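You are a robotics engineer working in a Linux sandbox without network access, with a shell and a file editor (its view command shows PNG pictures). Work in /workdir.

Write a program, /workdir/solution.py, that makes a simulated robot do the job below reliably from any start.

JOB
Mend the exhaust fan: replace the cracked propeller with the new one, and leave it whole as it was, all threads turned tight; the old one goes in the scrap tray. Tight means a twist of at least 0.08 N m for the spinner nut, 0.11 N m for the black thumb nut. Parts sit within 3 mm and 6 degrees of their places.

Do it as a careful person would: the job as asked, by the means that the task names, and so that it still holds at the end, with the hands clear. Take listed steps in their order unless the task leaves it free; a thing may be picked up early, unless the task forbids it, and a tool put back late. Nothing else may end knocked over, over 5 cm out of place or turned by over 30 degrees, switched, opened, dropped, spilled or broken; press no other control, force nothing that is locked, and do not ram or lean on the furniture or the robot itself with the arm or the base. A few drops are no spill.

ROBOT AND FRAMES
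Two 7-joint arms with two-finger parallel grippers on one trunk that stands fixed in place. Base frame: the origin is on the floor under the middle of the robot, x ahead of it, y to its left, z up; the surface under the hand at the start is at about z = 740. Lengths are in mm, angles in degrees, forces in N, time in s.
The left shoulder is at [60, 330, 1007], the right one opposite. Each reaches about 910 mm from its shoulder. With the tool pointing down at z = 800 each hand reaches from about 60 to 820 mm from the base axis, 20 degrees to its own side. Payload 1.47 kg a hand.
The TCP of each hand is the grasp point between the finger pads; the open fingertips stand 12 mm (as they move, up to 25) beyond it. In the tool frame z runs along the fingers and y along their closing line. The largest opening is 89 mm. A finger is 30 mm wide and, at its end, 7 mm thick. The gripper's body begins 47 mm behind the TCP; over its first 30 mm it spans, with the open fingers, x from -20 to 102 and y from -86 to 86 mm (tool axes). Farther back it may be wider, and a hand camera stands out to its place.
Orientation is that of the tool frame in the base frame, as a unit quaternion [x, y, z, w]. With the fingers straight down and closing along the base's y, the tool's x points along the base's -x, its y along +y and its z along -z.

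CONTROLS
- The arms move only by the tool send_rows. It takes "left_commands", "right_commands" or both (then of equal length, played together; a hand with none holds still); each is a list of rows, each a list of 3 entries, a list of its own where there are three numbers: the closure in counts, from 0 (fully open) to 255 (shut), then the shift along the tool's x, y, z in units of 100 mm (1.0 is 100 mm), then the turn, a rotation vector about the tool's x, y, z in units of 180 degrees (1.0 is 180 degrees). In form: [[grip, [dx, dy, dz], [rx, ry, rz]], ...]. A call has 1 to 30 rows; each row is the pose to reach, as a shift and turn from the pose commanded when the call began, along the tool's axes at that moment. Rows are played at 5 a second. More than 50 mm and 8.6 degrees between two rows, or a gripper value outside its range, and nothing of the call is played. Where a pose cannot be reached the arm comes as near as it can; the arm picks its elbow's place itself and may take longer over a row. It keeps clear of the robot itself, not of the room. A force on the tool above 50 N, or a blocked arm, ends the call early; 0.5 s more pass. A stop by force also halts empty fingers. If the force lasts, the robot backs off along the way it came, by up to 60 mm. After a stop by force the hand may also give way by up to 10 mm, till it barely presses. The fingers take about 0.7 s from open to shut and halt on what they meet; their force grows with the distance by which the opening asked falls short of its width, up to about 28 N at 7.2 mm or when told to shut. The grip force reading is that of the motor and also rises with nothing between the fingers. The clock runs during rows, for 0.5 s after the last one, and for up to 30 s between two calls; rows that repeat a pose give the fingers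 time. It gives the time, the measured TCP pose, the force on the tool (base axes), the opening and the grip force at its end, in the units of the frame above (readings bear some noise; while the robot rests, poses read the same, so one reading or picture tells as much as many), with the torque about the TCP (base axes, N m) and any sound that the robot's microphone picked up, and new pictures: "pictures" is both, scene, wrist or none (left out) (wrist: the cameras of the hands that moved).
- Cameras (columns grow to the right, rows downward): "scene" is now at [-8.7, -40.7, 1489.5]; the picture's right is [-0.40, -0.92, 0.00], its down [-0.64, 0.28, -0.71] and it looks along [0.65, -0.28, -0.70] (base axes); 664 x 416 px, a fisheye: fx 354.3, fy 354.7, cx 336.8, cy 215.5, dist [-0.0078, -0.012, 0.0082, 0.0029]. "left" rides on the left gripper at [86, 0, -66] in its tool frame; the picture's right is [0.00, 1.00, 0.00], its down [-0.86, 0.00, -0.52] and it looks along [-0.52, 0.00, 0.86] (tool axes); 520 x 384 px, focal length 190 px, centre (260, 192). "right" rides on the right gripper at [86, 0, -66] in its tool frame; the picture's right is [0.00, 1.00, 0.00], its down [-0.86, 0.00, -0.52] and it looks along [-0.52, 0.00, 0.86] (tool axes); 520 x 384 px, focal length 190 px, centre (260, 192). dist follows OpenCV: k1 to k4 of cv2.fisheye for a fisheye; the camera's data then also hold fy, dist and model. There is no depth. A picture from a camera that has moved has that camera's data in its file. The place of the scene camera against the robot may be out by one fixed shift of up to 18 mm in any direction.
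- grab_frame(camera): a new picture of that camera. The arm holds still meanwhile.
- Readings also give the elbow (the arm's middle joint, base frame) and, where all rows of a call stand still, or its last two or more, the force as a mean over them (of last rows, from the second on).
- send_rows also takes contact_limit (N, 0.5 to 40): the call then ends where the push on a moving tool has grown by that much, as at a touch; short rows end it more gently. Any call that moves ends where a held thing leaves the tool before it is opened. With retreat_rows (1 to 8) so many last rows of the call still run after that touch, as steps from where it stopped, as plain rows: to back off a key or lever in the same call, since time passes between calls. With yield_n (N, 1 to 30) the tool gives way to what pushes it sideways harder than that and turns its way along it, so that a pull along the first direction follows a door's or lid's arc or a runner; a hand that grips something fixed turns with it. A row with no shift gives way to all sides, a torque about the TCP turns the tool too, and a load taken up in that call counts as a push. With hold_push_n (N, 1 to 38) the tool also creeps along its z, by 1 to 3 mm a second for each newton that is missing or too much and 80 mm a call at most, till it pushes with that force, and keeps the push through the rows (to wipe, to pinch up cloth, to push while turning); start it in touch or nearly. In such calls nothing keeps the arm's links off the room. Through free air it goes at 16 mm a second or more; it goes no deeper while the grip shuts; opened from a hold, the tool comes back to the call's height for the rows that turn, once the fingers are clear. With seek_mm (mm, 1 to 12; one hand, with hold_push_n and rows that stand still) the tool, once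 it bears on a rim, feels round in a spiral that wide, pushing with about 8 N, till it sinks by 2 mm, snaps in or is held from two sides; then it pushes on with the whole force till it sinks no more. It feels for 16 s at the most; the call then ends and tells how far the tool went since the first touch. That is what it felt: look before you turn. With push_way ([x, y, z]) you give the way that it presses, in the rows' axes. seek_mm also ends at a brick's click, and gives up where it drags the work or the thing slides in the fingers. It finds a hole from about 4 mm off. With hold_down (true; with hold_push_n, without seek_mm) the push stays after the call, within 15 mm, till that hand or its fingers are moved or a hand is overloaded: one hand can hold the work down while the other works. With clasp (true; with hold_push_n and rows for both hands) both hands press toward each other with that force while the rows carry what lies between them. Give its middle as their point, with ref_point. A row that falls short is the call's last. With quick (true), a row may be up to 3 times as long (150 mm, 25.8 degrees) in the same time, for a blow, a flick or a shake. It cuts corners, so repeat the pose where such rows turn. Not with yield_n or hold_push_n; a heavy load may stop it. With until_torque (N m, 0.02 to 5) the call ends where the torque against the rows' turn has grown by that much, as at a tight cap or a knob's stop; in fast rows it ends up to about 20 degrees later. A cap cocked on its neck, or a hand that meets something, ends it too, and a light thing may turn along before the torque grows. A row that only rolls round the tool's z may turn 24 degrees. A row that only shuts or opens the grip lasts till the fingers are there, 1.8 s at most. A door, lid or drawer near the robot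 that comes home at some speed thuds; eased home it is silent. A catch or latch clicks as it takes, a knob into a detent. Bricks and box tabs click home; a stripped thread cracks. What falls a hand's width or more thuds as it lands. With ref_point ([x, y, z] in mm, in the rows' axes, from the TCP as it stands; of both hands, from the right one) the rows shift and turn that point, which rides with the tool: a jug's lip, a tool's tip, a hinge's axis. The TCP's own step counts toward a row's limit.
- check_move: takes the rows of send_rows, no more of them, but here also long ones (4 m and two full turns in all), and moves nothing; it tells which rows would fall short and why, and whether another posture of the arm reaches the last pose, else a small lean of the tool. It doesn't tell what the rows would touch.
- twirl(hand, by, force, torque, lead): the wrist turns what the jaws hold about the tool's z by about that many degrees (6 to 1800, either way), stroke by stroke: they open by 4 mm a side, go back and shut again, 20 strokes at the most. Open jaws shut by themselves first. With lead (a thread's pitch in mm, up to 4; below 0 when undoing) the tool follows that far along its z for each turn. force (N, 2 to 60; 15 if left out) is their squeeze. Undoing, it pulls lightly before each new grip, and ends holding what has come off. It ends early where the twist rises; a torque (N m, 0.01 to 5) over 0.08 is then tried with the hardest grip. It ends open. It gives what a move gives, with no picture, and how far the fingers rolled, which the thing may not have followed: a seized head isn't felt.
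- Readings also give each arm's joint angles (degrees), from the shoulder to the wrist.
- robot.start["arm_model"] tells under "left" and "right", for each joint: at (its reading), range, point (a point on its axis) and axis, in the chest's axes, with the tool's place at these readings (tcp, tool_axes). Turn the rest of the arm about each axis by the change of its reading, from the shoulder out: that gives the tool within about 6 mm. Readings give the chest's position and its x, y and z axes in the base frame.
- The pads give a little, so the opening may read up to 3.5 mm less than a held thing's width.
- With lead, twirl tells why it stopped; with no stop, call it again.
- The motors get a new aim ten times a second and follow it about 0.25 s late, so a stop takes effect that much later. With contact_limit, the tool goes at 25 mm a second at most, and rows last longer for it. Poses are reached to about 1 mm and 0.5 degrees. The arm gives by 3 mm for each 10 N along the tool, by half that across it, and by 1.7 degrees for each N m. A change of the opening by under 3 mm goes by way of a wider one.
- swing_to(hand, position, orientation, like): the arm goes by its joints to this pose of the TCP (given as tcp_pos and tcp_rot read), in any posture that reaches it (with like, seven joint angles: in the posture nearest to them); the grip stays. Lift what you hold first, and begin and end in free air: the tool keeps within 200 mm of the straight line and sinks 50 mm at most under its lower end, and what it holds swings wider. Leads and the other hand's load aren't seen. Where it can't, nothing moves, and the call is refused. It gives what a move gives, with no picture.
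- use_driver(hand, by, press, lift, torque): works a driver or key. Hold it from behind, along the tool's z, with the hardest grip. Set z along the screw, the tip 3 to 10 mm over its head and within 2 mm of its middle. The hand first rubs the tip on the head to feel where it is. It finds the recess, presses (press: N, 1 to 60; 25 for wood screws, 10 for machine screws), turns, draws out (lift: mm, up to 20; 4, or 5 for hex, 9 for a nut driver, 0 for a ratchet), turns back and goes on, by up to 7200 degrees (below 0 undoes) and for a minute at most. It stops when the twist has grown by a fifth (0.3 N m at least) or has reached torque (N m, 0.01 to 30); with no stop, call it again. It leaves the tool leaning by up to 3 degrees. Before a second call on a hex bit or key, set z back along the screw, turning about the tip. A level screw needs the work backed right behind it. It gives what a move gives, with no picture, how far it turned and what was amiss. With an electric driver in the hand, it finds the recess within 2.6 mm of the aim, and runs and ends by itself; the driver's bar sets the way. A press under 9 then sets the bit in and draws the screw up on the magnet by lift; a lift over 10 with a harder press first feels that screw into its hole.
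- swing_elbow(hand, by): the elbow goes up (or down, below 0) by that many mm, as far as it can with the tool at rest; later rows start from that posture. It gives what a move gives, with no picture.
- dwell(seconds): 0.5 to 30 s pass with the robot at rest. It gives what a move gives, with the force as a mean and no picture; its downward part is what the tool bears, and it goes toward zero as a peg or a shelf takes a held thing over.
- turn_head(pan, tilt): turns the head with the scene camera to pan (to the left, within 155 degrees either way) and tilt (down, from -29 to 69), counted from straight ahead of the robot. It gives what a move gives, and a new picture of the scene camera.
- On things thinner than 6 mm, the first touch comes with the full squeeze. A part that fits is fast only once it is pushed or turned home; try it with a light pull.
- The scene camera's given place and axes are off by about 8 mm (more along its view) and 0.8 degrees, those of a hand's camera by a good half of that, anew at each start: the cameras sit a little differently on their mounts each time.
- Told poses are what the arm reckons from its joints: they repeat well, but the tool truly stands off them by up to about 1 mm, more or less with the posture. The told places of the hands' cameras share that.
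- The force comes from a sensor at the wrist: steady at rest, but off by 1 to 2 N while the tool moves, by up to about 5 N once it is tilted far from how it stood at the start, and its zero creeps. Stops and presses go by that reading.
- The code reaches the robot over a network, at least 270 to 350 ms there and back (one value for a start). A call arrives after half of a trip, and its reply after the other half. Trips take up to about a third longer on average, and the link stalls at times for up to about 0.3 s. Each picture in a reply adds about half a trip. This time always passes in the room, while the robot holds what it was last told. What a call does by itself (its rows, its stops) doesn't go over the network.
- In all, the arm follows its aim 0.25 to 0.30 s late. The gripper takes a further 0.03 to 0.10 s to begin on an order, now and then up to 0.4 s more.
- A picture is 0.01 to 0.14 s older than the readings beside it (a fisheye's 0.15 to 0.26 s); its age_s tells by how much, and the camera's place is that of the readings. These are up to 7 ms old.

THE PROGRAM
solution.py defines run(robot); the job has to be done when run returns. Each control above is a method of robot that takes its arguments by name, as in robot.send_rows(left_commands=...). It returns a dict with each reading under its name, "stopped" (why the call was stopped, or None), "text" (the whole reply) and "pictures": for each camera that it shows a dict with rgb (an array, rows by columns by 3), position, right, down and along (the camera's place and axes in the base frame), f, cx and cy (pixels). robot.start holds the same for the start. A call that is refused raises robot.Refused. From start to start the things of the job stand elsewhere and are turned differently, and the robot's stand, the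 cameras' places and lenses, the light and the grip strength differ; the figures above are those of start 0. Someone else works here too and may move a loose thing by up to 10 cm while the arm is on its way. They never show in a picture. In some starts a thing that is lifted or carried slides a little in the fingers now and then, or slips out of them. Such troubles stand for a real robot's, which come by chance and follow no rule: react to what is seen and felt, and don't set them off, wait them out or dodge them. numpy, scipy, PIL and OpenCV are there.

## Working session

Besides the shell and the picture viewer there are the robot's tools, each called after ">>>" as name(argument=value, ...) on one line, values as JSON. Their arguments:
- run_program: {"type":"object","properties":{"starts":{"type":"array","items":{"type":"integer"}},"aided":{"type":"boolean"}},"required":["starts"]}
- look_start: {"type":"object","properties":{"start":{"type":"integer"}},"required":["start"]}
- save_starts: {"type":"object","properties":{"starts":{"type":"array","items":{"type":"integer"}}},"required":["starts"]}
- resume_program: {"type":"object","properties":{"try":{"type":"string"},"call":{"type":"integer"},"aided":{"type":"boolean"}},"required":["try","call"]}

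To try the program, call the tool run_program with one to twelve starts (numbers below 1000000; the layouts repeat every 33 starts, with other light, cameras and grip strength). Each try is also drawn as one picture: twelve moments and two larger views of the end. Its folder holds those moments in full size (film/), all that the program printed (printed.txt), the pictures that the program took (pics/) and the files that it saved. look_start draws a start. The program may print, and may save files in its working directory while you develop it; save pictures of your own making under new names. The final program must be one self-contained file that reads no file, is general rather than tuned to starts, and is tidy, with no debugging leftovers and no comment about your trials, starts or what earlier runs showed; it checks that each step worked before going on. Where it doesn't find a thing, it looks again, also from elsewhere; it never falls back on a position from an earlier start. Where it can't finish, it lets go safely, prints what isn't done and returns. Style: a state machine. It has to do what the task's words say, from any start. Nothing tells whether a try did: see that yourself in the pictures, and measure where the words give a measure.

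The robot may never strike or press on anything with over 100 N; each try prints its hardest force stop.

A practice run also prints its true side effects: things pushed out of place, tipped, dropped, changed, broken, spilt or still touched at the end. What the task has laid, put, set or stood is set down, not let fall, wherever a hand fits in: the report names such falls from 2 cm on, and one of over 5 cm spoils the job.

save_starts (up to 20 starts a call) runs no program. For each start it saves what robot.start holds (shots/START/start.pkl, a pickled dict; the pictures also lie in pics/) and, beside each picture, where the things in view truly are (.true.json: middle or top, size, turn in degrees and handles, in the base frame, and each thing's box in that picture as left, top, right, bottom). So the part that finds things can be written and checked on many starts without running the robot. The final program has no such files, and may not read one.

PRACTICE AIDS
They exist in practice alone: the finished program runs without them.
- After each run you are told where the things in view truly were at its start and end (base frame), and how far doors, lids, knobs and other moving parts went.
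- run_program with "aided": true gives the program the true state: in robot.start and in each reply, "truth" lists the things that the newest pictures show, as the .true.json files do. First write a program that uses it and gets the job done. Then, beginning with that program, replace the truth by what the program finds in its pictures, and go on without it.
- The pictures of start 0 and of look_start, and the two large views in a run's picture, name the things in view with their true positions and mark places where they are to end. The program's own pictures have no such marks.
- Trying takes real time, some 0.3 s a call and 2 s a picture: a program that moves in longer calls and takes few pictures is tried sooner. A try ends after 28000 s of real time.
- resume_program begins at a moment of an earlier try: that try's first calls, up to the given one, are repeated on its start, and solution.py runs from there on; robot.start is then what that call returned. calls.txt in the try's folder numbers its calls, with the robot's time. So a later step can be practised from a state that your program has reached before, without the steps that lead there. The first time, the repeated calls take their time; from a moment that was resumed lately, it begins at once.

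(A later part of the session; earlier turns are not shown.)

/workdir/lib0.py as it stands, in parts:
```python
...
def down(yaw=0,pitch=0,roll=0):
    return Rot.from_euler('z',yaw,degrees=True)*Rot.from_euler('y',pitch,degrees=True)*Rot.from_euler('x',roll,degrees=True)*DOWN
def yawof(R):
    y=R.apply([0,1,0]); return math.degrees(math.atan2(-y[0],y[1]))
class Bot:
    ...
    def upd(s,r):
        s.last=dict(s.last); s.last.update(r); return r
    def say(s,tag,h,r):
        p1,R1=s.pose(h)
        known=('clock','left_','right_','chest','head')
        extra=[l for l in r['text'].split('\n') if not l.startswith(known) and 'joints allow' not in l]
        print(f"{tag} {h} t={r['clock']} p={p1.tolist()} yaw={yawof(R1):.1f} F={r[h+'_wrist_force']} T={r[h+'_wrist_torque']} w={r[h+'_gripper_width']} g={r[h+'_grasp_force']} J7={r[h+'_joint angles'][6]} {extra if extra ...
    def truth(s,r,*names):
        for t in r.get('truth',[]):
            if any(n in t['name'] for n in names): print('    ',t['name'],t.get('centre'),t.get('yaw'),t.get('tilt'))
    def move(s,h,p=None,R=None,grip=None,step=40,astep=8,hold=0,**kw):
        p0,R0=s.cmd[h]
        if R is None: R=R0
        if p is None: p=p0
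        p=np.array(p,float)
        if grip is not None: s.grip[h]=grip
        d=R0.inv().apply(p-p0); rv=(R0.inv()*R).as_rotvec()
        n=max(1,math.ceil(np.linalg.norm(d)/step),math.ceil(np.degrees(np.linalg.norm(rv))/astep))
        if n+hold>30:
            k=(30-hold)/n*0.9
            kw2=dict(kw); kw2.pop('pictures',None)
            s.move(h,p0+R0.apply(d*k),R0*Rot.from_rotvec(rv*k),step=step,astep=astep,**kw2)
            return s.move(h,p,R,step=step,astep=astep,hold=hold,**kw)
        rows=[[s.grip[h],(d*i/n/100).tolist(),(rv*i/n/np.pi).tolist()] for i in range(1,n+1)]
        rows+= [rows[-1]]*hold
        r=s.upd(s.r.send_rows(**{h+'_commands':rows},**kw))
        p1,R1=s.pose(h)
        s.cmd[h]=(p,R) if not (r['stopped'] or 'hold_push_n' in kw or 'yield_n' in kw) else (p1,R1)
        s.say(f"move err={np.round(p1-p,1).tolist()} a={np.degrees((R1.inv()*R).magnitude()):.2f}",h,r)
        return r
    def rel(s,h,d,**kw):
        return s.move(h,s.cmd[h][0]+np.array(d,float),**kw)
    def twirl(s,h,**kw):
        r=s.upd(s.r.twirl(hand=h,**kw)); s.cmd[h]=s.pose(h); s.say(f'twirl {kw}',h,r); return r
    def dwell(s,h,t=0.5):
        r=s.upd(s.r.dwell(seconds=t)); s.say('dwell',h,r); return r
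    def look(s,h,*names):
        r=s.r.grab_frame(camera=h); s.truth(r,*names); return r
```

```bash
cd /workdir; cat >> lib0.py <<'E'
SH={'left':np.array([60,330,1007.]),'right':np.array([60,-330,1007.])}
def counts(w): return int(round(np.clip((88.8-w)/88.8*255,0,255)))
class Hold:
    """tool pose that puts tool point g on an axis point P"""
    def __init__(s,lean=0,g=(0,0,25)): s.lean=lean; s.g=np.array(g,float)
    def pose(s,P,yaw):
        R=down(yaw,s.lean); return np.array(P,float)-R.apply(s.g),R
def play(b,h,seq,tag='play',**kw):
    p0,R0=b.cmd[h]; rows=[]
    for g,p,R in seq:
        rows.append([g,(R0.inv().apply(p-p0)/100).tolist(),((R0.inv()*R).as_rotvec()/np.pi).tolist()])
    r=b.upd(b.r.send_rows(**{h+'_commands':rows},**kw))
    b.grip[h]=seq[-1][0]
    p1,R1=b.pose(h)
    b.cmd[h]=(seq[-1][1],seq[-1][2]) if not r['stopped'] else (p1,R1)
    b.say(f"{tag} err={np.round(p1-seq[-1][1],1).tolist()}",h,r)
    return r
def arc(H,P,y0,y1,g,step,dz=0):
    n=max(1,math.ceil(abs(y1-y0)/step))
    return [(g,*H.pose(np.array(P,float)+[0,0,dz*i/n],y0+(y1-y0)*i/n)) for i in range(1,n+1)]
def goyaw(b,h,H,P,y0,y1,g=None):
    g=b.grip[h] if g is None else g
    seq=arc(H,P,y0,y1,g,8.5 if H.lean else 23.9)
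    for i in range(0,len(seq),30): play(b,h,seq[i:i+30],'yaw')
E
cat > ex4.py <<'E'
def undo(b,h,H,P,ylo,yhi,wopen,quick,name):
    P=np.array(P,float); go=counts(wopen); tot=0
    step=8.5 if H.lean else 23.9
    for k in range(30):
        seq=[(255,*H.pose(P,ylo))]+arc(H,P,ylo,yhi,255,step)
        dz=0.8*(yhi-ylo)/360
        seq+=[(255,*H.pose(P+[0,0,dz+1.5],yhi))]*2
        r=play(b,h,seq,'stroke')
        tot+=yhi-ylo; P[2]+=dz
        if tot>1500 and r[h+'_wrist_force'][2]>-2.0:
            r=play(b,h,[(255,*H.pose(P+[0,0,4],yhi))]*2,'pull')
            if r[h+'_wrist_force'][2]>-2.5: break
        seq=[(go,*H.pose(P,yhi))]+arc(H,P,yhi,ylo,go,step*(3 if quick else 1))
        play(b,h,seq,'back',**({'quick':True} if quick else {}))
    print('total',tot)
    return P
def run(robot):
    b=Bot(robot)
    T={t['name']:t for t in robot.start['truth']}
    c=np.array(T['exhaust fan']['centre']); c[2]=0
    b.move('right',[380,-330,1050],down())
    h='left'
    if c[0]>620:
        b.move(h,[c[0]-150,c[1],900],down(20),grip=255)
        b.move(h,[c[0]-140,c[1],815])
        b.move(h,[c[0]-100,c[1],815],step=3,contact_limit=10)
        b.dwell(h); b.look(h,'exhaust')
        b.rel(h,[-15,0,0]); b.rel(h,[0,0,100],grip=counts(34))
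        H=Hold(20,(-5,0,25))
        P=c+[86,-86,808.6]
        ym=math.degrees(math.atan2(P[1]-330,P[0]-60))+180
        b.move(h,[c[0],c[1],920],down(90))
        b.move(h,*H.pose(P+[0,0,50],ym))
        b.move(h,*H.pose(P+[0,0,20],ym),pictures='both')
        goyaw(b,h,H,P+[0,0,20],ym,ym+55)
        goyaw(b,h,H,P+[0,0,20],ym+55,ym-55)
        b.move(h,*H.pose(P,ym-55),step=5,contact_limit=5,pictures='both')
        P=undo(b,h,H,P,ym-55,ym+55,32,True,'far')
        b.rel(h,[0,0,20],step=10,pictures='both'); b.look(h,'thumb')
        return
    H=Hold(0,(0,0,25))
    for off,park in (([-86,86],[-170,150]),([86,-86],[-170,100])):
        P=c+[off[0],off[1],805.5]
        b.move(h,*H.pose(P+[0,0,70],20),grip=counts(32))
        b.move(h,*H.pose(P+[0,0,12],20))
        b.move(h,*H.pose(P,20),step=5,contact_limit=5)
        if off[0]<0:
            b.move(h,grip=255,hold=2)
            for a in (22,24,27,30,35,40,50):
                b.move(h,*H.pose(P,a),hold=2)
            b.move(h,grip=counts(32)); goyaw(b,h,H,P,50,20)
        P=undo(b,h,H,P,20,306,32,off[0]>0,'n')
        b.rel(h,[0,0,45],step=10); b.look(h,'thumb')
        goyaw(b,h,H,P+[0,0,49],306,20)
        Q=c+[park[0],park[1],0]
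        b.move(h,[Q[0],Q[1],890]); b.move(h,[Q[0],Q[1],775])
        b.move(h,[Q[0],Q[1],760],step=2,contact_limit=2)
        b.move(h,grip=counts(36)); b.rel(h,[0,0,30],pictures='wrist'); b.rel(h,[0,0,90])
    b.move(h,[c[0]-86,c[1]+86,850],down(20),grip=0,pictures='wrist')
    b.move(h,[c[0],c[1],900],down(20),grip=counts(45))
    b.move(h,[c[0],c[1],848],step=5,contact_limit=5)
    b.move(h,grip=255,hold=2,pictures='wrist')
    b.rel(h,[0,0,20],step=3,contact_limit=10,pictures='wrist'); b.dwell(h)
    b.rel(h,[0,0,20]); r=b.move(h,[c[0]-250,c[1],890],pictures='wrist'); b.truth(r,'guard')
    b.move(h,[c[0]-250,c[1],800]); b.move(h,[c[0]-250,c[1],775],step=2,contact_limit=3)
    b.move(h,grip=counts(50)); r=b.rel(h,[0,0,60],pictures='wrist'); b.truth(r,'guard'); b.rel(h,[0,0,60])
    b.move(h,[c[0]+30,c[1],860],down(20,20),grip=0,pictures='wrist')
    b.move(h,[c[0],c[1],845],down(20,0),pictures='wrist')
    b.move(h,[c[0],c[1],850],grip=counts(34))
    b.move(h,[c[0],c[1],822],step=5,contact_limit=5)
    r=b.move(h,grip=255,hold=2,pictures='wrist'); b.truth(r,'spinner','cracked')
    for a in (22,24,27,30,35,40,50):
        r=b.move(h,[c[0],c[1],822],down(a),hold=2)
        if abs(r['left_wrist_torque'][2])>0.25: break
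    b.look(h,'spinner','cracked')
E
cat lib0.py ex4.py > solution.py
```

```text
(no output)
```

>>> run_program(starts=[0,1], aided=true)

```text
start 0: the program crashed; ended at 106 s after 44 calls; force stops 0; side effects: vf nut1 is still touched; picture: runs/006_start0/film.png
truly, at the start (base frame, mm): new propeller middle [419.0, -167.0, 753.0], turned -67.0 degrees; small wire guard middle [600.0, 140.0, 817.0], turned -90.0 degrees; spinner nut middle [600.0, 140.0, 801.0], turned -90.0 degrees; black thumb nut middle [514.0, 226.0, 810.0], turned -90.0 degrees; black thumb nut middle [686.0, 54.0, 810.0], turned -90.0 degrees; cracked propeller middle [600.0, 140.0, 780.0], turned -90.0 degrees; scrap top [703.0, -138.0, 744.0], turned -84.0 degrees; exhaust fan middle [600.0, 140.0, 776.0], turned -90.0 degrees
truly, at the end (base frame, mm): new propeller middle [419.0, -167.0, 753.0], turned -67.0 degrees; small wire guard middle [599.0, 139.0, 817.0], turned -91.0 degrees; spinner nut middle [598.0, 139.0, 801.0], turned -91.0 degrees; black thumb nut middle [430.0, 290.0, 746.0], turned 141.0 degrees; cracked propeller middle [598.0, 139.0, 780.0], turned -91.0 degrees; scrap top [703.0, -138.0, 744.0], turned -84.0 degrees; exhaust fan middle [598.0, 139.0, 776.0], turned -91.0 degrees; scrap tray middle [703.0, -138.0, 752.0], turned -84.0 degrees; leaflet middle [939.0, 31.0, 873.0], turned -89.0 degrees; red cross screwdriver middle [450.0, -484.0, 811.0], turned -90.0 degrees; tool block middle [450.0, -485.0, 763.0], turned -90.0 degrees; pinion spindle middle [450.0, -580.0, 779.0], turned -90.0 degrees; worm gear middle [540.0, -540.0, 745.0], turned -92.0 degrees; parts block middle [450.0, -615.0, 750.0], turned -90.0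 degrees; large spur gear middle [450.0, -640.0, 774.0], turned -90.0 degrees; worm shaft middle [640.0, -541.0, 759.0], turned -90.0 degrees
3 
move err=[-0.9, 0.2, -0.7] a=0.20 left t=88.1 p=[429.1, 290.2, 889.3] yaw=20.2 F=[-0.3, -0.1, 0.0] T=[0.04, -0.03, -0.01] w=20.4 g=28.1 J7=-141.0 
move err=[0.0, 1.1, -1.0] a=0.32 left t=89.6 p=[430.0, 291.1, 774.0] yaw=20.3 F=[-0.3, -0.1, -0.3] T=[0.03, -0.04, -0.01] w=20.4 g=28.1 J7=-162.3 
move err=[0.2, -0.2, 5.8] a=0.30 left t=91.8 p=[430.2, 289.8, 765.8] yaw=20.3 F=[-0.2, -0.1, 0.1] T=[0.02, -0.04, 0.01] w=20.4 g=27.8 J7=-164.8 ["stopped in row 7 (left hand): the force on the tool changed by as much as was asked; the commanded pose now lies on the row's line, as far along as the tool got"]
move err=[-0.1, 0.0, 0.0] a=0.00 left t=93.1 p=[430.1, 289.8, 765.8] yaw=20.3 F=[-0.2, -0.1, 0.1] T=[0.03, -0.03, 0.0] w=35.7 g=0.1 J7=-164.8 
move err=[-0.7, 0.1, 0.2] a=0.18 left t=94.3 p=[429.5, 289.9, 796.0] yaw=20.1 F=[-0.1, 0.0, 0.1] T=[0.0, -0.01, -0.01] w=35.7 g=0.1 J7=-154.7 
move err=[-0.5, 1.1, 0.1] a=0.16 left t=96.0 p=[429.7, 290.9, 885.9] yaw=20.3 F=[0.0, -0.4, -0.2] T=[0.05, 0.0, 0.01] w=35.7 g=0.0 J7=-141.1 
move err=[-1.4, 0.0, 0.8] a=0.26 left t=98.6 p=[684.6, 54.0, 901.3] yaw=20.0 F=[0.1, -0.2, 0.3] T=[0.04, 0.02, 0.0] w=32.3 g=0.1 J7=-146.4 
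move err=[-0.9, -0.5, 0.3] a=0.14 left t=99.9 p=[685.1, 53.5, 842.8] yaw=19.9 F=[-0.4, -0.2, 0.4] T=[0.03, -0.06, 0.01] w=32.3 g=0.1 J7=-148.2 
move err=[-1.5, -1.1, 0.0] a=0.14 left t=101.4 p=[684.5, 52.9, 830.5] yaw=19.9 F=[-0.1, -0.1, 0.2] T=[0.02, -0.01, 0.01] w=32.3 g=0.0 J7=-148.3 
stroke err=[-3.0, -0.2, -0.8] left t=105.5 p=[683.0, 53.8, 831.8] yaw=-54.1 F=[-6.0, 2.3, 0.7] T=[0.2, 0.03, -0.04] w=19.9 g=27.8 J7=127.6 
Traceback (most recent call last):
  File "solution.py", line 127, in run
    P=undo(b,h,H,P,20,306,32,off[0]>0,'n')
  File "solution.py", line 89, in undo
    play(b,h,seq,'back',**({'quick':True} if quick else {}))
    ~~~~^^^^^^^^^^^^^^^^^^^^^^^^^^^^^^^^^^^^^^^^^^^^^^^^^^^^
  File "solution.py", line 63, in play
    r=b.upd(b.r.send_rows(**{h+'_commands':rows},**kw))
            ~~~~~~~~~~~~~^^^^^^^^^^^^^^^^^^^^^^^^^^^^^
Refused: row 2 steps farther than a row can; nothing moved

start 1: the program ran to its end; ended at 165 s after 56 calls; force stops 0; side effects: vf nut1 is still touched; picture: runs/006_start1/film.png
truly, at the start (base frame, mm): new propeller middle [427.0, -68.0, 753.0], turned -156.0 degrees; small wire guard middle [650.0, 90.0, 817.0], turned -90.0 degrees; spinner nut middle [650.0, 90.0, 801.0], turned -90.0 degrees; black thumb nut middle [564.0, 176.0, 810.0], turned -90.0 degrees; black thumb nut middle [736.0, 4.0, 810.0], turned -90.0 degrees; cracked propeller middle [650.0, 90.0, 780.0], turned -90.0 degrees; scrap top [757.0, -139.0, 744.0], turned -89.0 degrees; exhaust fan middle [650.0, 90.0, 776.0], turned -90.0 degrees; scrap tray middle [757.0, -139.0, 752.0], turned -89.0 degrees
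truly, at the end (base frame, mm): new propeller middle [427.0, -68.0, 753.0], turned -156.0 degrees; small wire guard middle [651.0, 91.0, 817.0], turned -90.0 degrees; spinner nut middle [651.0, 91.0, 801.0], turned -90.0 degrees; black thumb nut middle [565.0, 177.0, 810.0], turned -90.0 degrees; black thumb nut middle [737.0, 5.0, 839.0], turned -44.0 degrees; cracked propeller middle [651.0, 91.0, 780.0], turned -90.0 degrees; scrap top [757.0, -139.0, 744.0], turned -89.0 degrees; exhaust fan middle [651.0, 91.0, 776.0], turned -90.0 degrees; scrap tray middle [757.0, -139.0, 752.0], turned -89.0 degrees; leaflet middle [992.0, -39.0, 873.0], turned -91.0 degrees; red cross screwdriver middle [500.0, -534.0, 811.0], turned -90.0 degrees; tool block middle [500.0, -535.0, 763.0], turned -90.0 degrees; pinion spindle middle [500.0, -630.0, 779.0], turned -90.0 degrees
.0, 0.4] T=[-0.02, 0.08, 0.0] w=32.3 g=0.1 J7=-80.1 
stroke err=[0.1, 0.1, 0.5] left t=115.1 p=[732.7, 2.2, 839.0] yaw=-150.4 F=[2.7, -2.4, -1.1] T=[-0.08, -0.07, -0.05] w=20.3 g=27.5 J7=44.3 
back err=[0.3, 1.7, 0.6] left t=117.5 p=[735.7, 9.5, 837.6] yaw=99.5 F=[0.7, 0.2, 0.2] T=[-0.04, 0.1, -0.01] w=32.3 g=0.0 J7=-80.0 
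stroke err=[0.4, -0.1, -0.3] left t=121.8 p=[733.0, 2.0, 838.4] yaw=-150.3 F=[-0.9, -2.2, -2.4] T=[-0.08, -0.07, 0.0] w=20.0 g=27.9 J7=44.7 
back err=[-0.1, 1.1, 1.7] left t=124.1 p=[735.3, 8.9, 838.9] yaw=99.5 F=[0.1, 0.3, 0.1] T=[-0.07, 0.02, 0.01] w=32.0 g=0.1 J7=-80.0 
stroke err=[-0.1, -0.2, 0.3] left t=128.6 p=[732.5, 1.9, 839.3] yaw=-150.4 F=[-2.5, -1.5, -2.1] T=[-0.05, -0.05, -0.04] w=20.3 g=28.1 J7=44.3 
back err=[0.3, 1.3, 1.3] left t=130.8 p=[735.7, 9.1, 838.8] yaw=99.4 F=[0.6, 0.6, -0.3] T=[-0.11, 0.07, -0.02] w=32.3 g=0.1 J7=-79.5 
stroke err=[0.2, -0.0, 0.3] left t=135.3 p=[732.8, 2.1, 839.5] yaw=-150.4 F=[-1.5, -1.8, -2.6] T=[-0.05, 0.0, 0.02] w=20.3 g=27.8 J7=44.7 
back err=[0.6, 1.0, 0.9] left t=137.5 p=[736.0, 8.8, 838.6] yaw=99.7 F=[0.8, 0.5, 0.6] T=[-0.03, 0.11, -0.03] w=32.3 g=0.1 J7=-79.4 
stroke err=[0.2, -0.0, -0.2] left t=141.8 p=[732.8, 2.1, 839.3] yaw=-150.5 F=[-2.0, -2.2, -2.7] T=[0.01, 0.0, 0.02] w=20.0 g=27.6 J7=44.3 
back err=[0.1, 1.1, 1.3] left t=144.2 p=[735.5, 8.9, 839.3] yaw=99.6 F=[0.4, 0.6, 0.6] T=[-0.08, 0.05, -0.02] w=32.0 g=0.0 J7=-79.4 
stroke err=[0.3, 0.2, -0.3] left t=148.5 p=[732.9, 2.3, 839.4] yaw=-150.5 F=[-0.3, -1.9, -4.4] T=[-0.08, -0.02, 0.0] w=20.3 g=27.1 J7=44.3 
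back err=[0.1, 0.2, 1.9] left t=150.7 p=[735.5, 8.0, 840.1] yaw=99.5 F=[0.9, 0.1, 0.3] T=[-0.01, 0.11, -0.02] w=32.3 g=0.0 J7=-79.2 
stroke err=[0.6, 0.8, 0.3] left t=155.0 p=[733.2, 2.9, 840.2] yaw=-150.6 F=[-0.2, 0.3, -2.4] T=[-0.06, -0.14, -0.01] w=20.3 g=27.7 J7=44.4 
back err=[0.3, 1.3, 1.2] left t=157.3 p=[735.7, 9.1, 839.6] yaw=99.6 F=[0.1, 0.2, -0.4] T=[-0.05, 0.0, 0.03] w=32.3 g=0.0 J7=-79.5 
stroke err=[0.4, 0.4, 1.1] left t=161.6 p=[733.0, 2.5, 841.3] yaw=-150.8 F=[-0.1, 0.2, -0.6] T=[-0.02, -0.07, 0.01] w=20.0 g=27.3 J7=43.9 
pull err=[0.4, 0.7, 1.5] left t=162.9 p=[733.0, 2.8, 844.2] yaw=-150.8 F=[-0.2, 0.4, -0.7] T=[-0.04, -0.08, -0.02] w=20.0 g=28.0 J7=43.9 
total 2200.0
move err=[0.1, 1.4, 1.5] a=0.48 left t=164.4 p=[732.7, 3.5, 864.2] yaw=-150.9 F=[-0.1, 0.2, -0.7] T=[-0.01, -0.07, -0.01] w=20.0 g=28.1 J7=44.0 
     black thumb nut [565.0, 177.0, 810.0] -90.0 0
     black thumb nut [737.0, 5.0, 839.0] -44.0 1
```

```bash
cd /workdir; ls runs
```

```text
003_start0
004_start0
005_start0
006_start0
006_start1
```

```bash
cd /workdir; head -42 runs/006_start0/printed.txt | cut -c1-190; echo; head -24 runs/006_start1/printed.txt | cut -c1-190; ls -la --time-style=full-iso runs/006_start*/printed.txt runs/006_start*/film.png
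```

```text
move err=[-0.5, 0.1, -0.4] a=0.11 right t=2.1 p=[379.5, -329.9, 1049.6] yaw=-0.0 F=[-0.5, 0.3, -0.1] T=[-0.04, -0.07, 0.0] w=88.8 g=0.0 J7=-164.6 
move err=[0.0, 0.7, -0.3] a=0.46 left t=4.4 p=[514.0, 226.7, 900.2] yaw=20.0 F=[0.0, 0.1, -0.1] T=[-0.02, -0.01, 0.01] w=31.9 g=0.0 J7=-149.6 
move err=[-0.1, 0.9, 0.0] a=0.35 left t=5.7 p=[513.9, 226.9, 842.5] yaw=19.9 F=[-0.2, 0.2, 0.3] T=[-0.02, -0.04, 0.0] w=31.9 g=0.2 J7=-153.0 
move err=[-0.1, 0.1, 0.1] a=0.24 left t=7.2 p=[513.9, 226.1, 830.6] yaw=19.9 F=[0.0, 0.1, 0.0] T=[-0.01, -0.01, 0.0] w=31.9 g=0.1 J7=-153.8 
move err=[-0.1, 0.1, 0.1] a=0.24 left t=9.2 p=[513.9, 226.1, 830.6] yaw=19.9 F=[-0.7, 0.9, 0.4] T=[-0.13, -0.11, 0.01] w=20.4 g=27.9 J7=-153.7 
move err=[-0.2, 0.2, 0.1] a=0.33 left t=10.6 p=[513.8, 226.2, 830.6] yaw=21.8 F=[0.0, 0.0, 0.0] T=[0.03, 0.06, -0.05] w=20.4 g=28.5 J7=-152.2 
move err=[-0.3, 0.1, 0.1] a=0.33 left t=12.1 p=[513.7, 226.1, 830.6] yaw=23.8 F=[-1.0, 0.3, 0.0] T=[-0.12, -0.14, -0.02] w=20.4 g=27.5 J7=-149.7 
move err=[-0.3, 0.1, 0.1] a=0.12 left t=13.6 p=[513.7, 226.1, 830.6] yaw=27.0 F=[0.3, -0.3, 0.2] T=[0.14, 0.1, -0.01] w=20.4 g=28.3 J7=-146.6 
move err=[-0.3, 0.1, 0.1] a=0.20 left t=15.1 p=[513.7, 226.1, 830.6] yaw=30.2 F=[0.1, -0.2, 0.2] T=[-0.05, -0.07, 0.01] w=19.9 g=28.4 J7=-143.6 
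move err=[-0.3, 0.1, 0.1] a=0.23 left t=16.6 p=[513.7, 226.1, 830.6] yaw=35.2 F=[1.1, -0.8, -0.1] T=[0.11, 0.09, -0.02] w=19.9 g=28.0 J7=-138.8 
move err=[-0.2, 0.0, 0.1] a=0.27 left t=18.1 p=[513.8, 226.0, 830.6] yaw=40.2 F=[-1.2, 0.1, 1.1] T=[0.0, -0.13, -0.03] w=19.9 g=27.7 J7=-133.7 
move err=[-0.2, 0.0, 0.1] a=0.05 left t=19.8 p=[513.8, 226.0, 830.6] yaw=50.1 F=[2.0, -0.5, 0.0] T=[0.03, 0.02, 0.0] w=19.9 g=28.0 J7=-125.1 
move err=[-0.2, 0.0, 0.1] a=0.13 left t=21.1 p=[513.8, 226.0, 830.6] yaw=50.1 F=[0.0, 0.1, -0.1] T=[-0.01, -0.01, -0.02] w=32.3 g=0.1 J7=-125.0 
yaw err=[-0.1, -0.5, -0.2] left t=22.4 p=[513.9, 225.5, 830.3] yaw=19.8 F=[-0.2, 0.1, 0.1] T=[-0.01, -0.03, 0.01] w=32.3 g=0.0 J7=-153.7 
stroke err=[-0.4, 0.3, -1.3] left t=26.4 p=[513.6, 226.3, 831.3] yaw=-54.0 F=[0.3, 0.0, -3.3] T=[-0.06, 0.02, 0.01] w=19.9 g=28.1 J7=106.6 
back err=[-0.3, 0.3, 0.7] left t=29.9 p=[513.7, 226.3, 831.8] yaw=19.8 F=[-0.1, 0.3, 0.3] T=[-0.05, -0.02, 0.0] w=31.9 g=0.1 J7=-153.3 
stroke err=[-0.4, 0.0, -1.3] left t=34.0 p=[513.6, 226.0, 832.0] yaw=-54.0 F=[0.9, 0.1, -3.4] T=[-0.05, 0.05, 0.02] w=20.4 g=27.7 J7=107.1 
back err=[-0.3, 0.3, 0.1] left t=37.5 p=[513.7, 226.3, 831.9] yaw=19.9 F=[-0.2, -0.1, 0.0] T=[0.01, -0.04, 0.01] w=32.3 g=0.1 J7=-153.8 
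stroke err=[-0.4, -0.5, -1.3] left t=41.6 p=[513.6, 225.5, 832.6] yaw=-54.3 F=[-0.5, -2.6, -2.2] T=[-0.07, -0.01, -0.02] w=19.9 g=27.8 J7=107.7 
back err=[0.1, -0.4, -0.0] left t=45.1 p=[514.1, 225.6, 832.4] yaw=19.9 F=[-0.1, -0.1, -0.3] T=[0.01, -0.01, -0.01] w=31.9 g=0.0 J7=-153.3 
stroke err=[-0.4, -0.5, -1.7] left t=49.2 p=[513.6, 225.5, 832.8] yaw=-54.0 F=[-1.0, -2.4, -2.7] T=[-0.05, 0.0, 0.01] w=20.4 g=27.8 J7=108.2 
back err=[-0.3, -0.4, -0.2] left t=52.7 p=[513.7, 225.6, 832.8] yaw=19.7 F=[0.0, -0.2, -0.1] T=[0.04, -0.01, -0.01] w=32.3 g=0.0 J7=-153.7 
stroke err=[-0.4, -0.5, -1.6] left t=56.8 p=[513.6, 225.5, 833.6] yaw=-54.1 F=[-0.7, -2.5, -2.6] T=[0.02, -0.01, 0.02] w=19.9 g=27.6 J7=108.3 
back err=[-0.2, -0.3, -0.3] left t=60.2 p=[513.8, 225.7, 833.4] yaw=19.8 F=[-0.2, -0.2, 0.0] T=[0.04, -0.03, 0.0] w=31.9 g=0.1 J7=-153.8 
stroke err=[-0.4, -0.5, -1.8] left t=64.3 p=[513.6, 225.5, 834.0] yaw=-54.1 F=[-0.5, -2.5, -3.0] T=[-0.06, 0.04, 0.0] w=20.4 g=27.8 J7=108.7 
back err=[0.1, -0.3, 0.2] left t=67.8 p=[514.1, 225.7, 834.5] yaw=19.7 F=[0.0, -0.3, 0.3] T=[0.04, 0.0, -0.01] w=32.3 g=0.1 J7=-153.5 
stroke err=[-0.4, -0.2, -1.5] left t=71.9 p=[513.6, 225.8, 834.9] yaw=-54.3 F=[0.4, -0.2, -3.0] T=[-0.04, 0.02, 0.01] w=19.9 g=27.5 J7=109.4 
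back err=[-0.2, -0.3, -0.5] left t=75.4 p=[513.8, 225.7, 834.4] yaw=19.6 F=[-0.1, -0.1, -0.2] T=[0.04, 0.0, 0.0] w=31.9 g=0.1 J7=-153.5 
stroke err=[0.0, 0.1, -0.3] left t=79.7 p=[514.0, 226.1, 836.8] yaw=-53.7 F=[-0.1, 0.0, 0.0] T=[0.01, -0.01, -0.01] w=20.4 g=27.7 J7=110.4 
pull err=[-0.2, -0.2, -0.5] left t=81.0 p=[513.8, 225.8, 839.1] yaw=-53.9 F=[-0.1, -0.1, 0.0] T=[0.02, -0.01, -0.01] w=20.4 g=27.4 J7=110.5 
total 2288
move err=[-0.2, 0.7, -0.5] a=0.19 left t=82.9 p=[513.8, 226.7, 884.1] yaw=-53.8 F=[-0.1, -0.1, 0.0] T=[0.01, -0.01, -0.01] w=20.4 g=27.7 J7=113.8 
     black thumb nut [513.0, 226.0, 864.0] 67.0 0
     black thumb nut [686.0, 54.0, 810.0] -90.0 0
yaw err=[-0.5, -0.1, 0.0] left t=86.7 p=[513.5, 225.9, 884.6] yaw=20.0 F=[-0.1, -0.3, 0.1] T=[0.05, -0.01, 0.0] w=20.4 g=27.9 J7=-151.3 
move err=[-0.9, 0.2, -0.7] a=0.20 left t=88.1 p=[429.1, 290.2, 889.3] yaw=20.2 F=[-0.3, -0.1, 0.0] T=[0.04, -0.03, -0.01] w=20.4 g=28.1 J7=-141.0 
move err=[0.0, 1.1, -1.0] a=0.32 left t=89.6 p=[430.0, 291.1, 774.0] yaw=20.3 F=[-0.3, -0.1, -0.3] T=[0.03, -0.04, -0.01] w=20.4 g=28.1 J7=-162.3 
move err=[0.2, -0.2, 5.8] a=0.30 left t=91.8 p=[430.2, 289.8, 765.8] yaw=20.3 F=[-0.2, -0.1, 0.1] T=[0.02, -0.04, 0.01] w=20.4 g=27.8 J7=-164.8 ["stopped in row 7 (left hand): the force on t
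move err=[-0.1, 0.0, 0.0] a=0.00 left t=93.1 p=[430.1, 289.8, 765.8] yaw=20.3 F=[-0.2, -0.1, 0.1] T=[0.03, -0.03, 0.0] w=35.7 g=0.1 J7=-164.8 
move err=[-0.7, 0.1, 0.2] a=0.18 left t=94.3 p=[429.5, 289.9, 796.0] yaw=20.1 F=[-0.1, 0.0, 0.1] T=[0.0, -0.01, -0.01] w=35.7 g=0.1 J7=-154.7 
move err=[-0.5, 1.1, 0.1] a=0.16 left t=96.0 p=[429.7, 290.9, 885.9] yaw=20.3 F=[0.0, -0.4, -0.2] T=[0.05, 0.0, 0.01] w=35.7 g=0.0 J7=-141.1 
move err=[-1.4, 0.0, 0.8] a=0.26 left t=98.6 p=[684.6, 54.0, 901.3] yaw=20.0 F=[0.1, -0.2, 0.3] T=[0.04, 0.02, 0.0] w=32.3 g=0.1 J7=-146.4 

move err=[0.5, 0.5, 0.3] a=0.11 right t=2.8 p=[380.5, -329.5, 1050.3] yaw=-0.0 F=[0.1, 0.0, 0.0] T=[0.01, 0.02, -0.01] w=88.8 g=0.0 J7=-168.6 
move err=[0.2, -0.6, 0.2] a=0.27 left t=5.0 p=[500.2, 89.4, 900.2] yaw=19.9 F=[0.1, 0.3, -0.5] T=[-0.08, 0.01, 0.02] w=0.0 g=22.9 J7=-148.4 
move err=[0.3, -0.1, 0.3] a=0.12 left t=6.5 p=[510.3, 89.9, 815.3] yaw=20.0 F=[0.5, 0.1, -0.5] T=[-0.03, 0.07, 0.01] w=0.0 g=22.7 J7=-155.9 
move err=[-20.6, -1.0, -0.3] a=0.32 left t=9.4 p=[529.4, 89.0, 814.7] yaw=19.8 F=[-0.2, 0.1, -0.5] T=[-0.02, -0.02, 0.01] w=0.0 g=22.4 J7=-156.7 ["stopped in row 10 (left hand): the force on
dwell left t=10.8 p=[529.5, 89.2, 814.7] yaw=19.8 F=[-0.1, 0.0, -0.5] T=[-0.01, -0.02, 0.01] w=0.0 g=22.5 J7=-156.7 
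     exhaust fan [653.0, 90.0, 776.0] -90.0 0
move err=[0.2, 1.4, -0.2] a=0.16 left t=12.3 p=[514.6, 90.4, 814.5] yaw=19.9 F=[0.0, 0.2, -0.8] T=[-0.03, 0.0, 0.02] w=0.0 g=22.6 J7=-155.8 
move err=[-0.4, 1.5, 0.6] a=0.28 left t=13.9 p=[514.0, 90.5, 915.3] yaw=19.9 F=[0.1, 0.5, -0.4] T=[-0.06, 0.01, 0.02] w=33.9 g=0.0 J7=-148.7 
move err=[0.0, 1.5, 0.7] a=0.16 left t=16.6 p=[650.0, 91.5, 920.7] yaw=90.2 F=[0.1, 0.0, -0.1] T=[-0.01, 0.0, 0.02] w=33.9 g=0.2 J7=-89.2 
move err=[0.3, 1.4, 1.5] a=0.18 left t=19.3 p=[732.8, 7.1, 885.3] yaw=154.3 F=[0.3, 0.7, 0.5] T=[-0.09, 0.06, -0.02] w=33.9 g=0.0 J7=-25.8 
move err=[0.4, 1.9, 1.1] a=0.44 left t=20.5 p=[732.9, 7.6, 854.9] yaw=154.6 F=[0.5, 0.3, 0.2] T=[-0.04, 0.08, 0.0] w=33.9 g=0.0 J7=-27.0 
yaw err=[0.2, 2.4, 0.9] left t=23.2 p=[732.8, 4.5, 854.7] yaw=-150.4 F=[-0.1, 0.6, -0.7] T=[-0.07, -0.04, -0.02] w=33.9 g=0.0 J7=43.5 
yaw err=[-0.6, 1.8, 0.9] left t=26.8 p=[734.8, 9.6, 854.7] yaw=99.3 F=[0.1, 0.7, 0.8] T=[-0.07, 0.01, 0.0] w=33.9 g=0.0 J7=-79.4 
move err=[0.1, 1.5, 1.0] a=0.24 left t=28.7 p=[735.5, 9.3, 834.8] yaw=99.4 F=[0.1, 0.1, 0.4] T=[-0.02, 0.02, 0.02] w=33.9 g=0.1 J7=-80.2 
stroke err=[-0.2, -0.7, 0.6] left t=33.5 p=[732.4, 1.4, 836.1] yaw=-150.7 F=[1.5, -5.0, -0.9] T=[-0.03, -0.08, -0.05] w=20.0 g=27.7 J7=43.5 
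back err=[0.6, 2.5, 1.5] left t=35.8 p=[736.0, 10.3, 835.5] yaw=99.6 F=[0.2, 0.3, 0.6] T=[-0.03, 0.04, 0.01] w=32.3 g=0.0 J7=-80.3 
stroke err=[-0.1, -0.1, 0.4] left t=40.1 p=[732.5, 2.0, 836.2] yaw=-150.5 F=[3.0, -4.5, -3.2] T=[-0.09, -0.07, -0.05] w=20.0 g=28.0 J7=43.5 
back err=[-0.1, 0.2, 2.0] left t=42.2 p=[735.3, 8.0, 836.3] yaw=99.3 F=[0.0, -0.1, 0.4] T=[-0.01, 0.02, 0.02] w=32.0 g=0.1 J7=-80.4 
stroke err=[0.1, 0.1, 0.1] left t=46.7 p=[732.7, 2.2, 836.1] yaw=-150.6 F=[3.4, -3.6, -2.8] T=[-0.09, -0.03, -0.08] w=20.3 g=27.9 J7=43.4 
back err=[-0.3, 2.0, 1.2] left t=49.1 p=[735.1, 9.8, 835.7] yaw=99.4 F=[0.0, 0.6, 0.2] T=[-0.08, 0.01, 0.01] w=32.3 g=0.1 J7=-80.4 
stroke err=[-0.5, -0.1, 0.4] left t=53.4 p=[732.1, 2.0, 836.7] yaw=-150.6 F=[0.2, -3.0, -1.6] T=[-0.06, -0.04, -0.02] w=20.3 g=27.9 J7=43.4 
back err=[0.1, 1.3, 1.2] left t=56.3 p=[735.5, 9.1, 836.0] yaw=99.5 F=[-0.1, 0.2, 0.7] T=[-0.01, 0.01, 0.03] w=32.3 g=0.0 J7=-79.7 
stroke err=[0.3, -0.0, 0.3] left t=60.6 p=[732.9, 2.1, 836.8] yaw=-150.5 F=[2.5, -2.9, -2.5] T=[-0.07, -0.1, -0.04] w=20.0 g=28.2 J7=43.7 
back err=[0.2, 0.9, 1.5] left t=62.9 p=[735.6, 8.7, 836.5] yaw=99.6 F=[0.3, 0.2, 0.1] T=[-0.04, 0.04, -0.01] w=32.0 g=0.0 J7=-79.7 
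-rw-r--r-- 1 agent agent 1550515 1970-01-01 00:00:00.000000000 +0000 runs/006_start0/film.png
-rw-r--r-- 1 agent agent    7138 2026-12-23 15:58:11.294406166 +0000 runs/006_start0/printed.txt
-rw-r--r-- 1 agent agent 1531585 1970-01-01 00:00:00.000000000 +0000 runs/006_start1/film.png
-rw-r--r-- 1 agent agent    7720 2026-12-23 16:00:21.161706601 +0000 runs/006_start1/printed.txt
```

View /workdir/runs/006_start1/film.png

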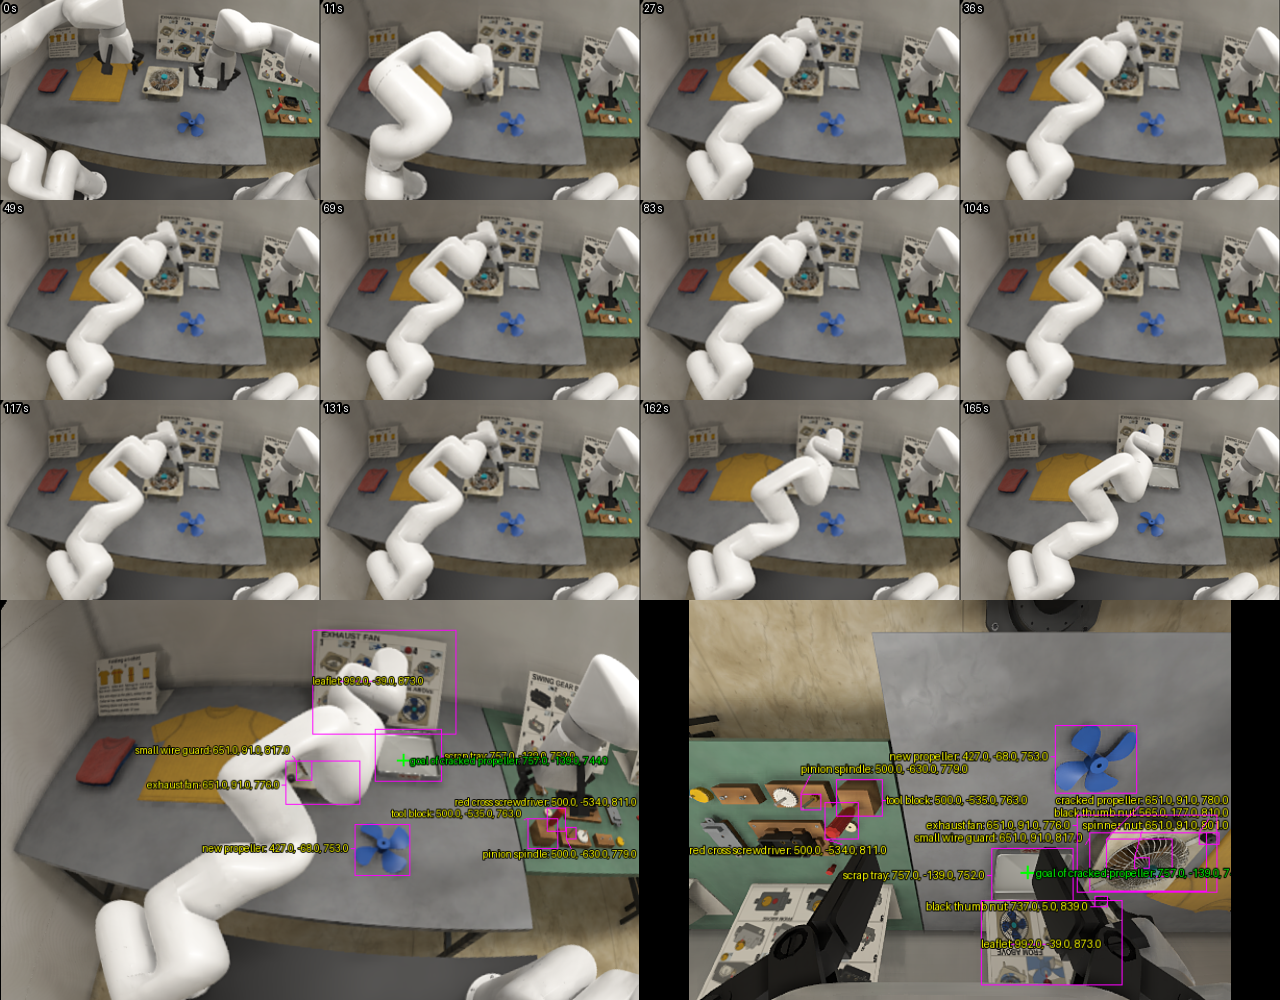

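```bash
cd /workdir; python3 - <<'E'
s=open('lib0.py').read()
s=s.replace("""        s.cmd[h]=(p,R) if not (r['stopped'] or 'hold_push_n' in kw or 'yield_n' in kw) else (p1,R1)
""","""        if 'hold_push_n' in kw or 'yield_n' in kw: s.cmd[h]=(p1,R1)
        elif r['stopped']:
            v=p-p0
            if np.linalg.norm(v)>0.5: k=np.dot(p1-p0,v)/np.dot(v,v)
            else: k=np.dot((R0.inv()*R1).as_rotvec(),rv)/max(np.dot(rv,rv),1e-9)
            s.cmd[h]=(p0+k*v,R0*Rot.from_rotvec(rv*k))
        else: s.cmd[h]=(p,R)
""")
open('lib0.py','w').write(s)
s=open('ex4.py').read()
a=s.index("    if c[0]>620:"); e=s.index("    H=Hold(0,(0,0,25))")
s=s[:a]+'''    if c[1]!=140:
        H=Hold(0,(0,0,25)); P=c+[-86,86,805.5]
        b.move(h,*H.pose(P+[0,0,70],90),grip=counts(32))
        b.move(h,*H.pose(P+[0,0,12],90))
        b.move(h,*H.pose(P,90),step=5,contact_limit=5)
        if c[1]==40:
            b.move(h,grip=255,hold=2)
            b.move(h,*H.pose(P,130)); b.look(h,'thumb','exhaust')
            for a in [110,100,96,94,92,90,88,86,84,82,80,77,74,70,65,60,50,40,30]:
                r=b.move(h,*H.pose(P,a),hold=2)
                if a in (90,80,70,50,30): b.look(h,'thumb','exhaust')
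        elif c[1]==90:
            b.twirl(h,by=-90,lead=-0.8); b.look(h,'thumb','exhaust')
            r=b.twirl(h,by=360,lead=0.8,torque=0.15); b.look(h,'thumb','exhaust')
            r=b.twirl(h,by=360,lead=0.8,torque=0.2); b.look(h,'thumb','exhaust')
            r=b.twirl(h,by=360,lead=0.8,torque=0.3); b.look(h,'thumb','exhaust')
            r=b.twirl(h,by=360,lead=0.8,torque=0.5); b.look(h,'thumb','exhaust')
        else:
            b.move(h,grip=255,hold=2)
            for ut,st in ((0.15,2),(0.15,8),(0.06,8),(0.25,2)):
                y=yawof(b.cmd[h][1])
                b.move(h,*H.pose(P,y+60),astep=2,until_torque=0.1)
                b.move(h,*H.pose(P,130)); 
                b.move(h,*H.pose(P,130-60*(1 if st==2 else 1.6)),astep=st,until_torque=ut); b.dwell(h); b.look(h,'thumb','exhaust')
        return
'''+s[e:]
s=s.replace("P=undo(b,h,H,P,20,306,32,off[0]>0,'n')","P=undo(b,h,H,P,20,306,32,False,'n')")
a=s.index("        if off[0]<0:"); e=s.index("        P=undo(b,h,H,P,20,306")
s=s[:a]+s[e:]
open('ex4.py','w').write(s)
E
cat lib0.py ex4.py > solution.py
```

```text
(no output)
```

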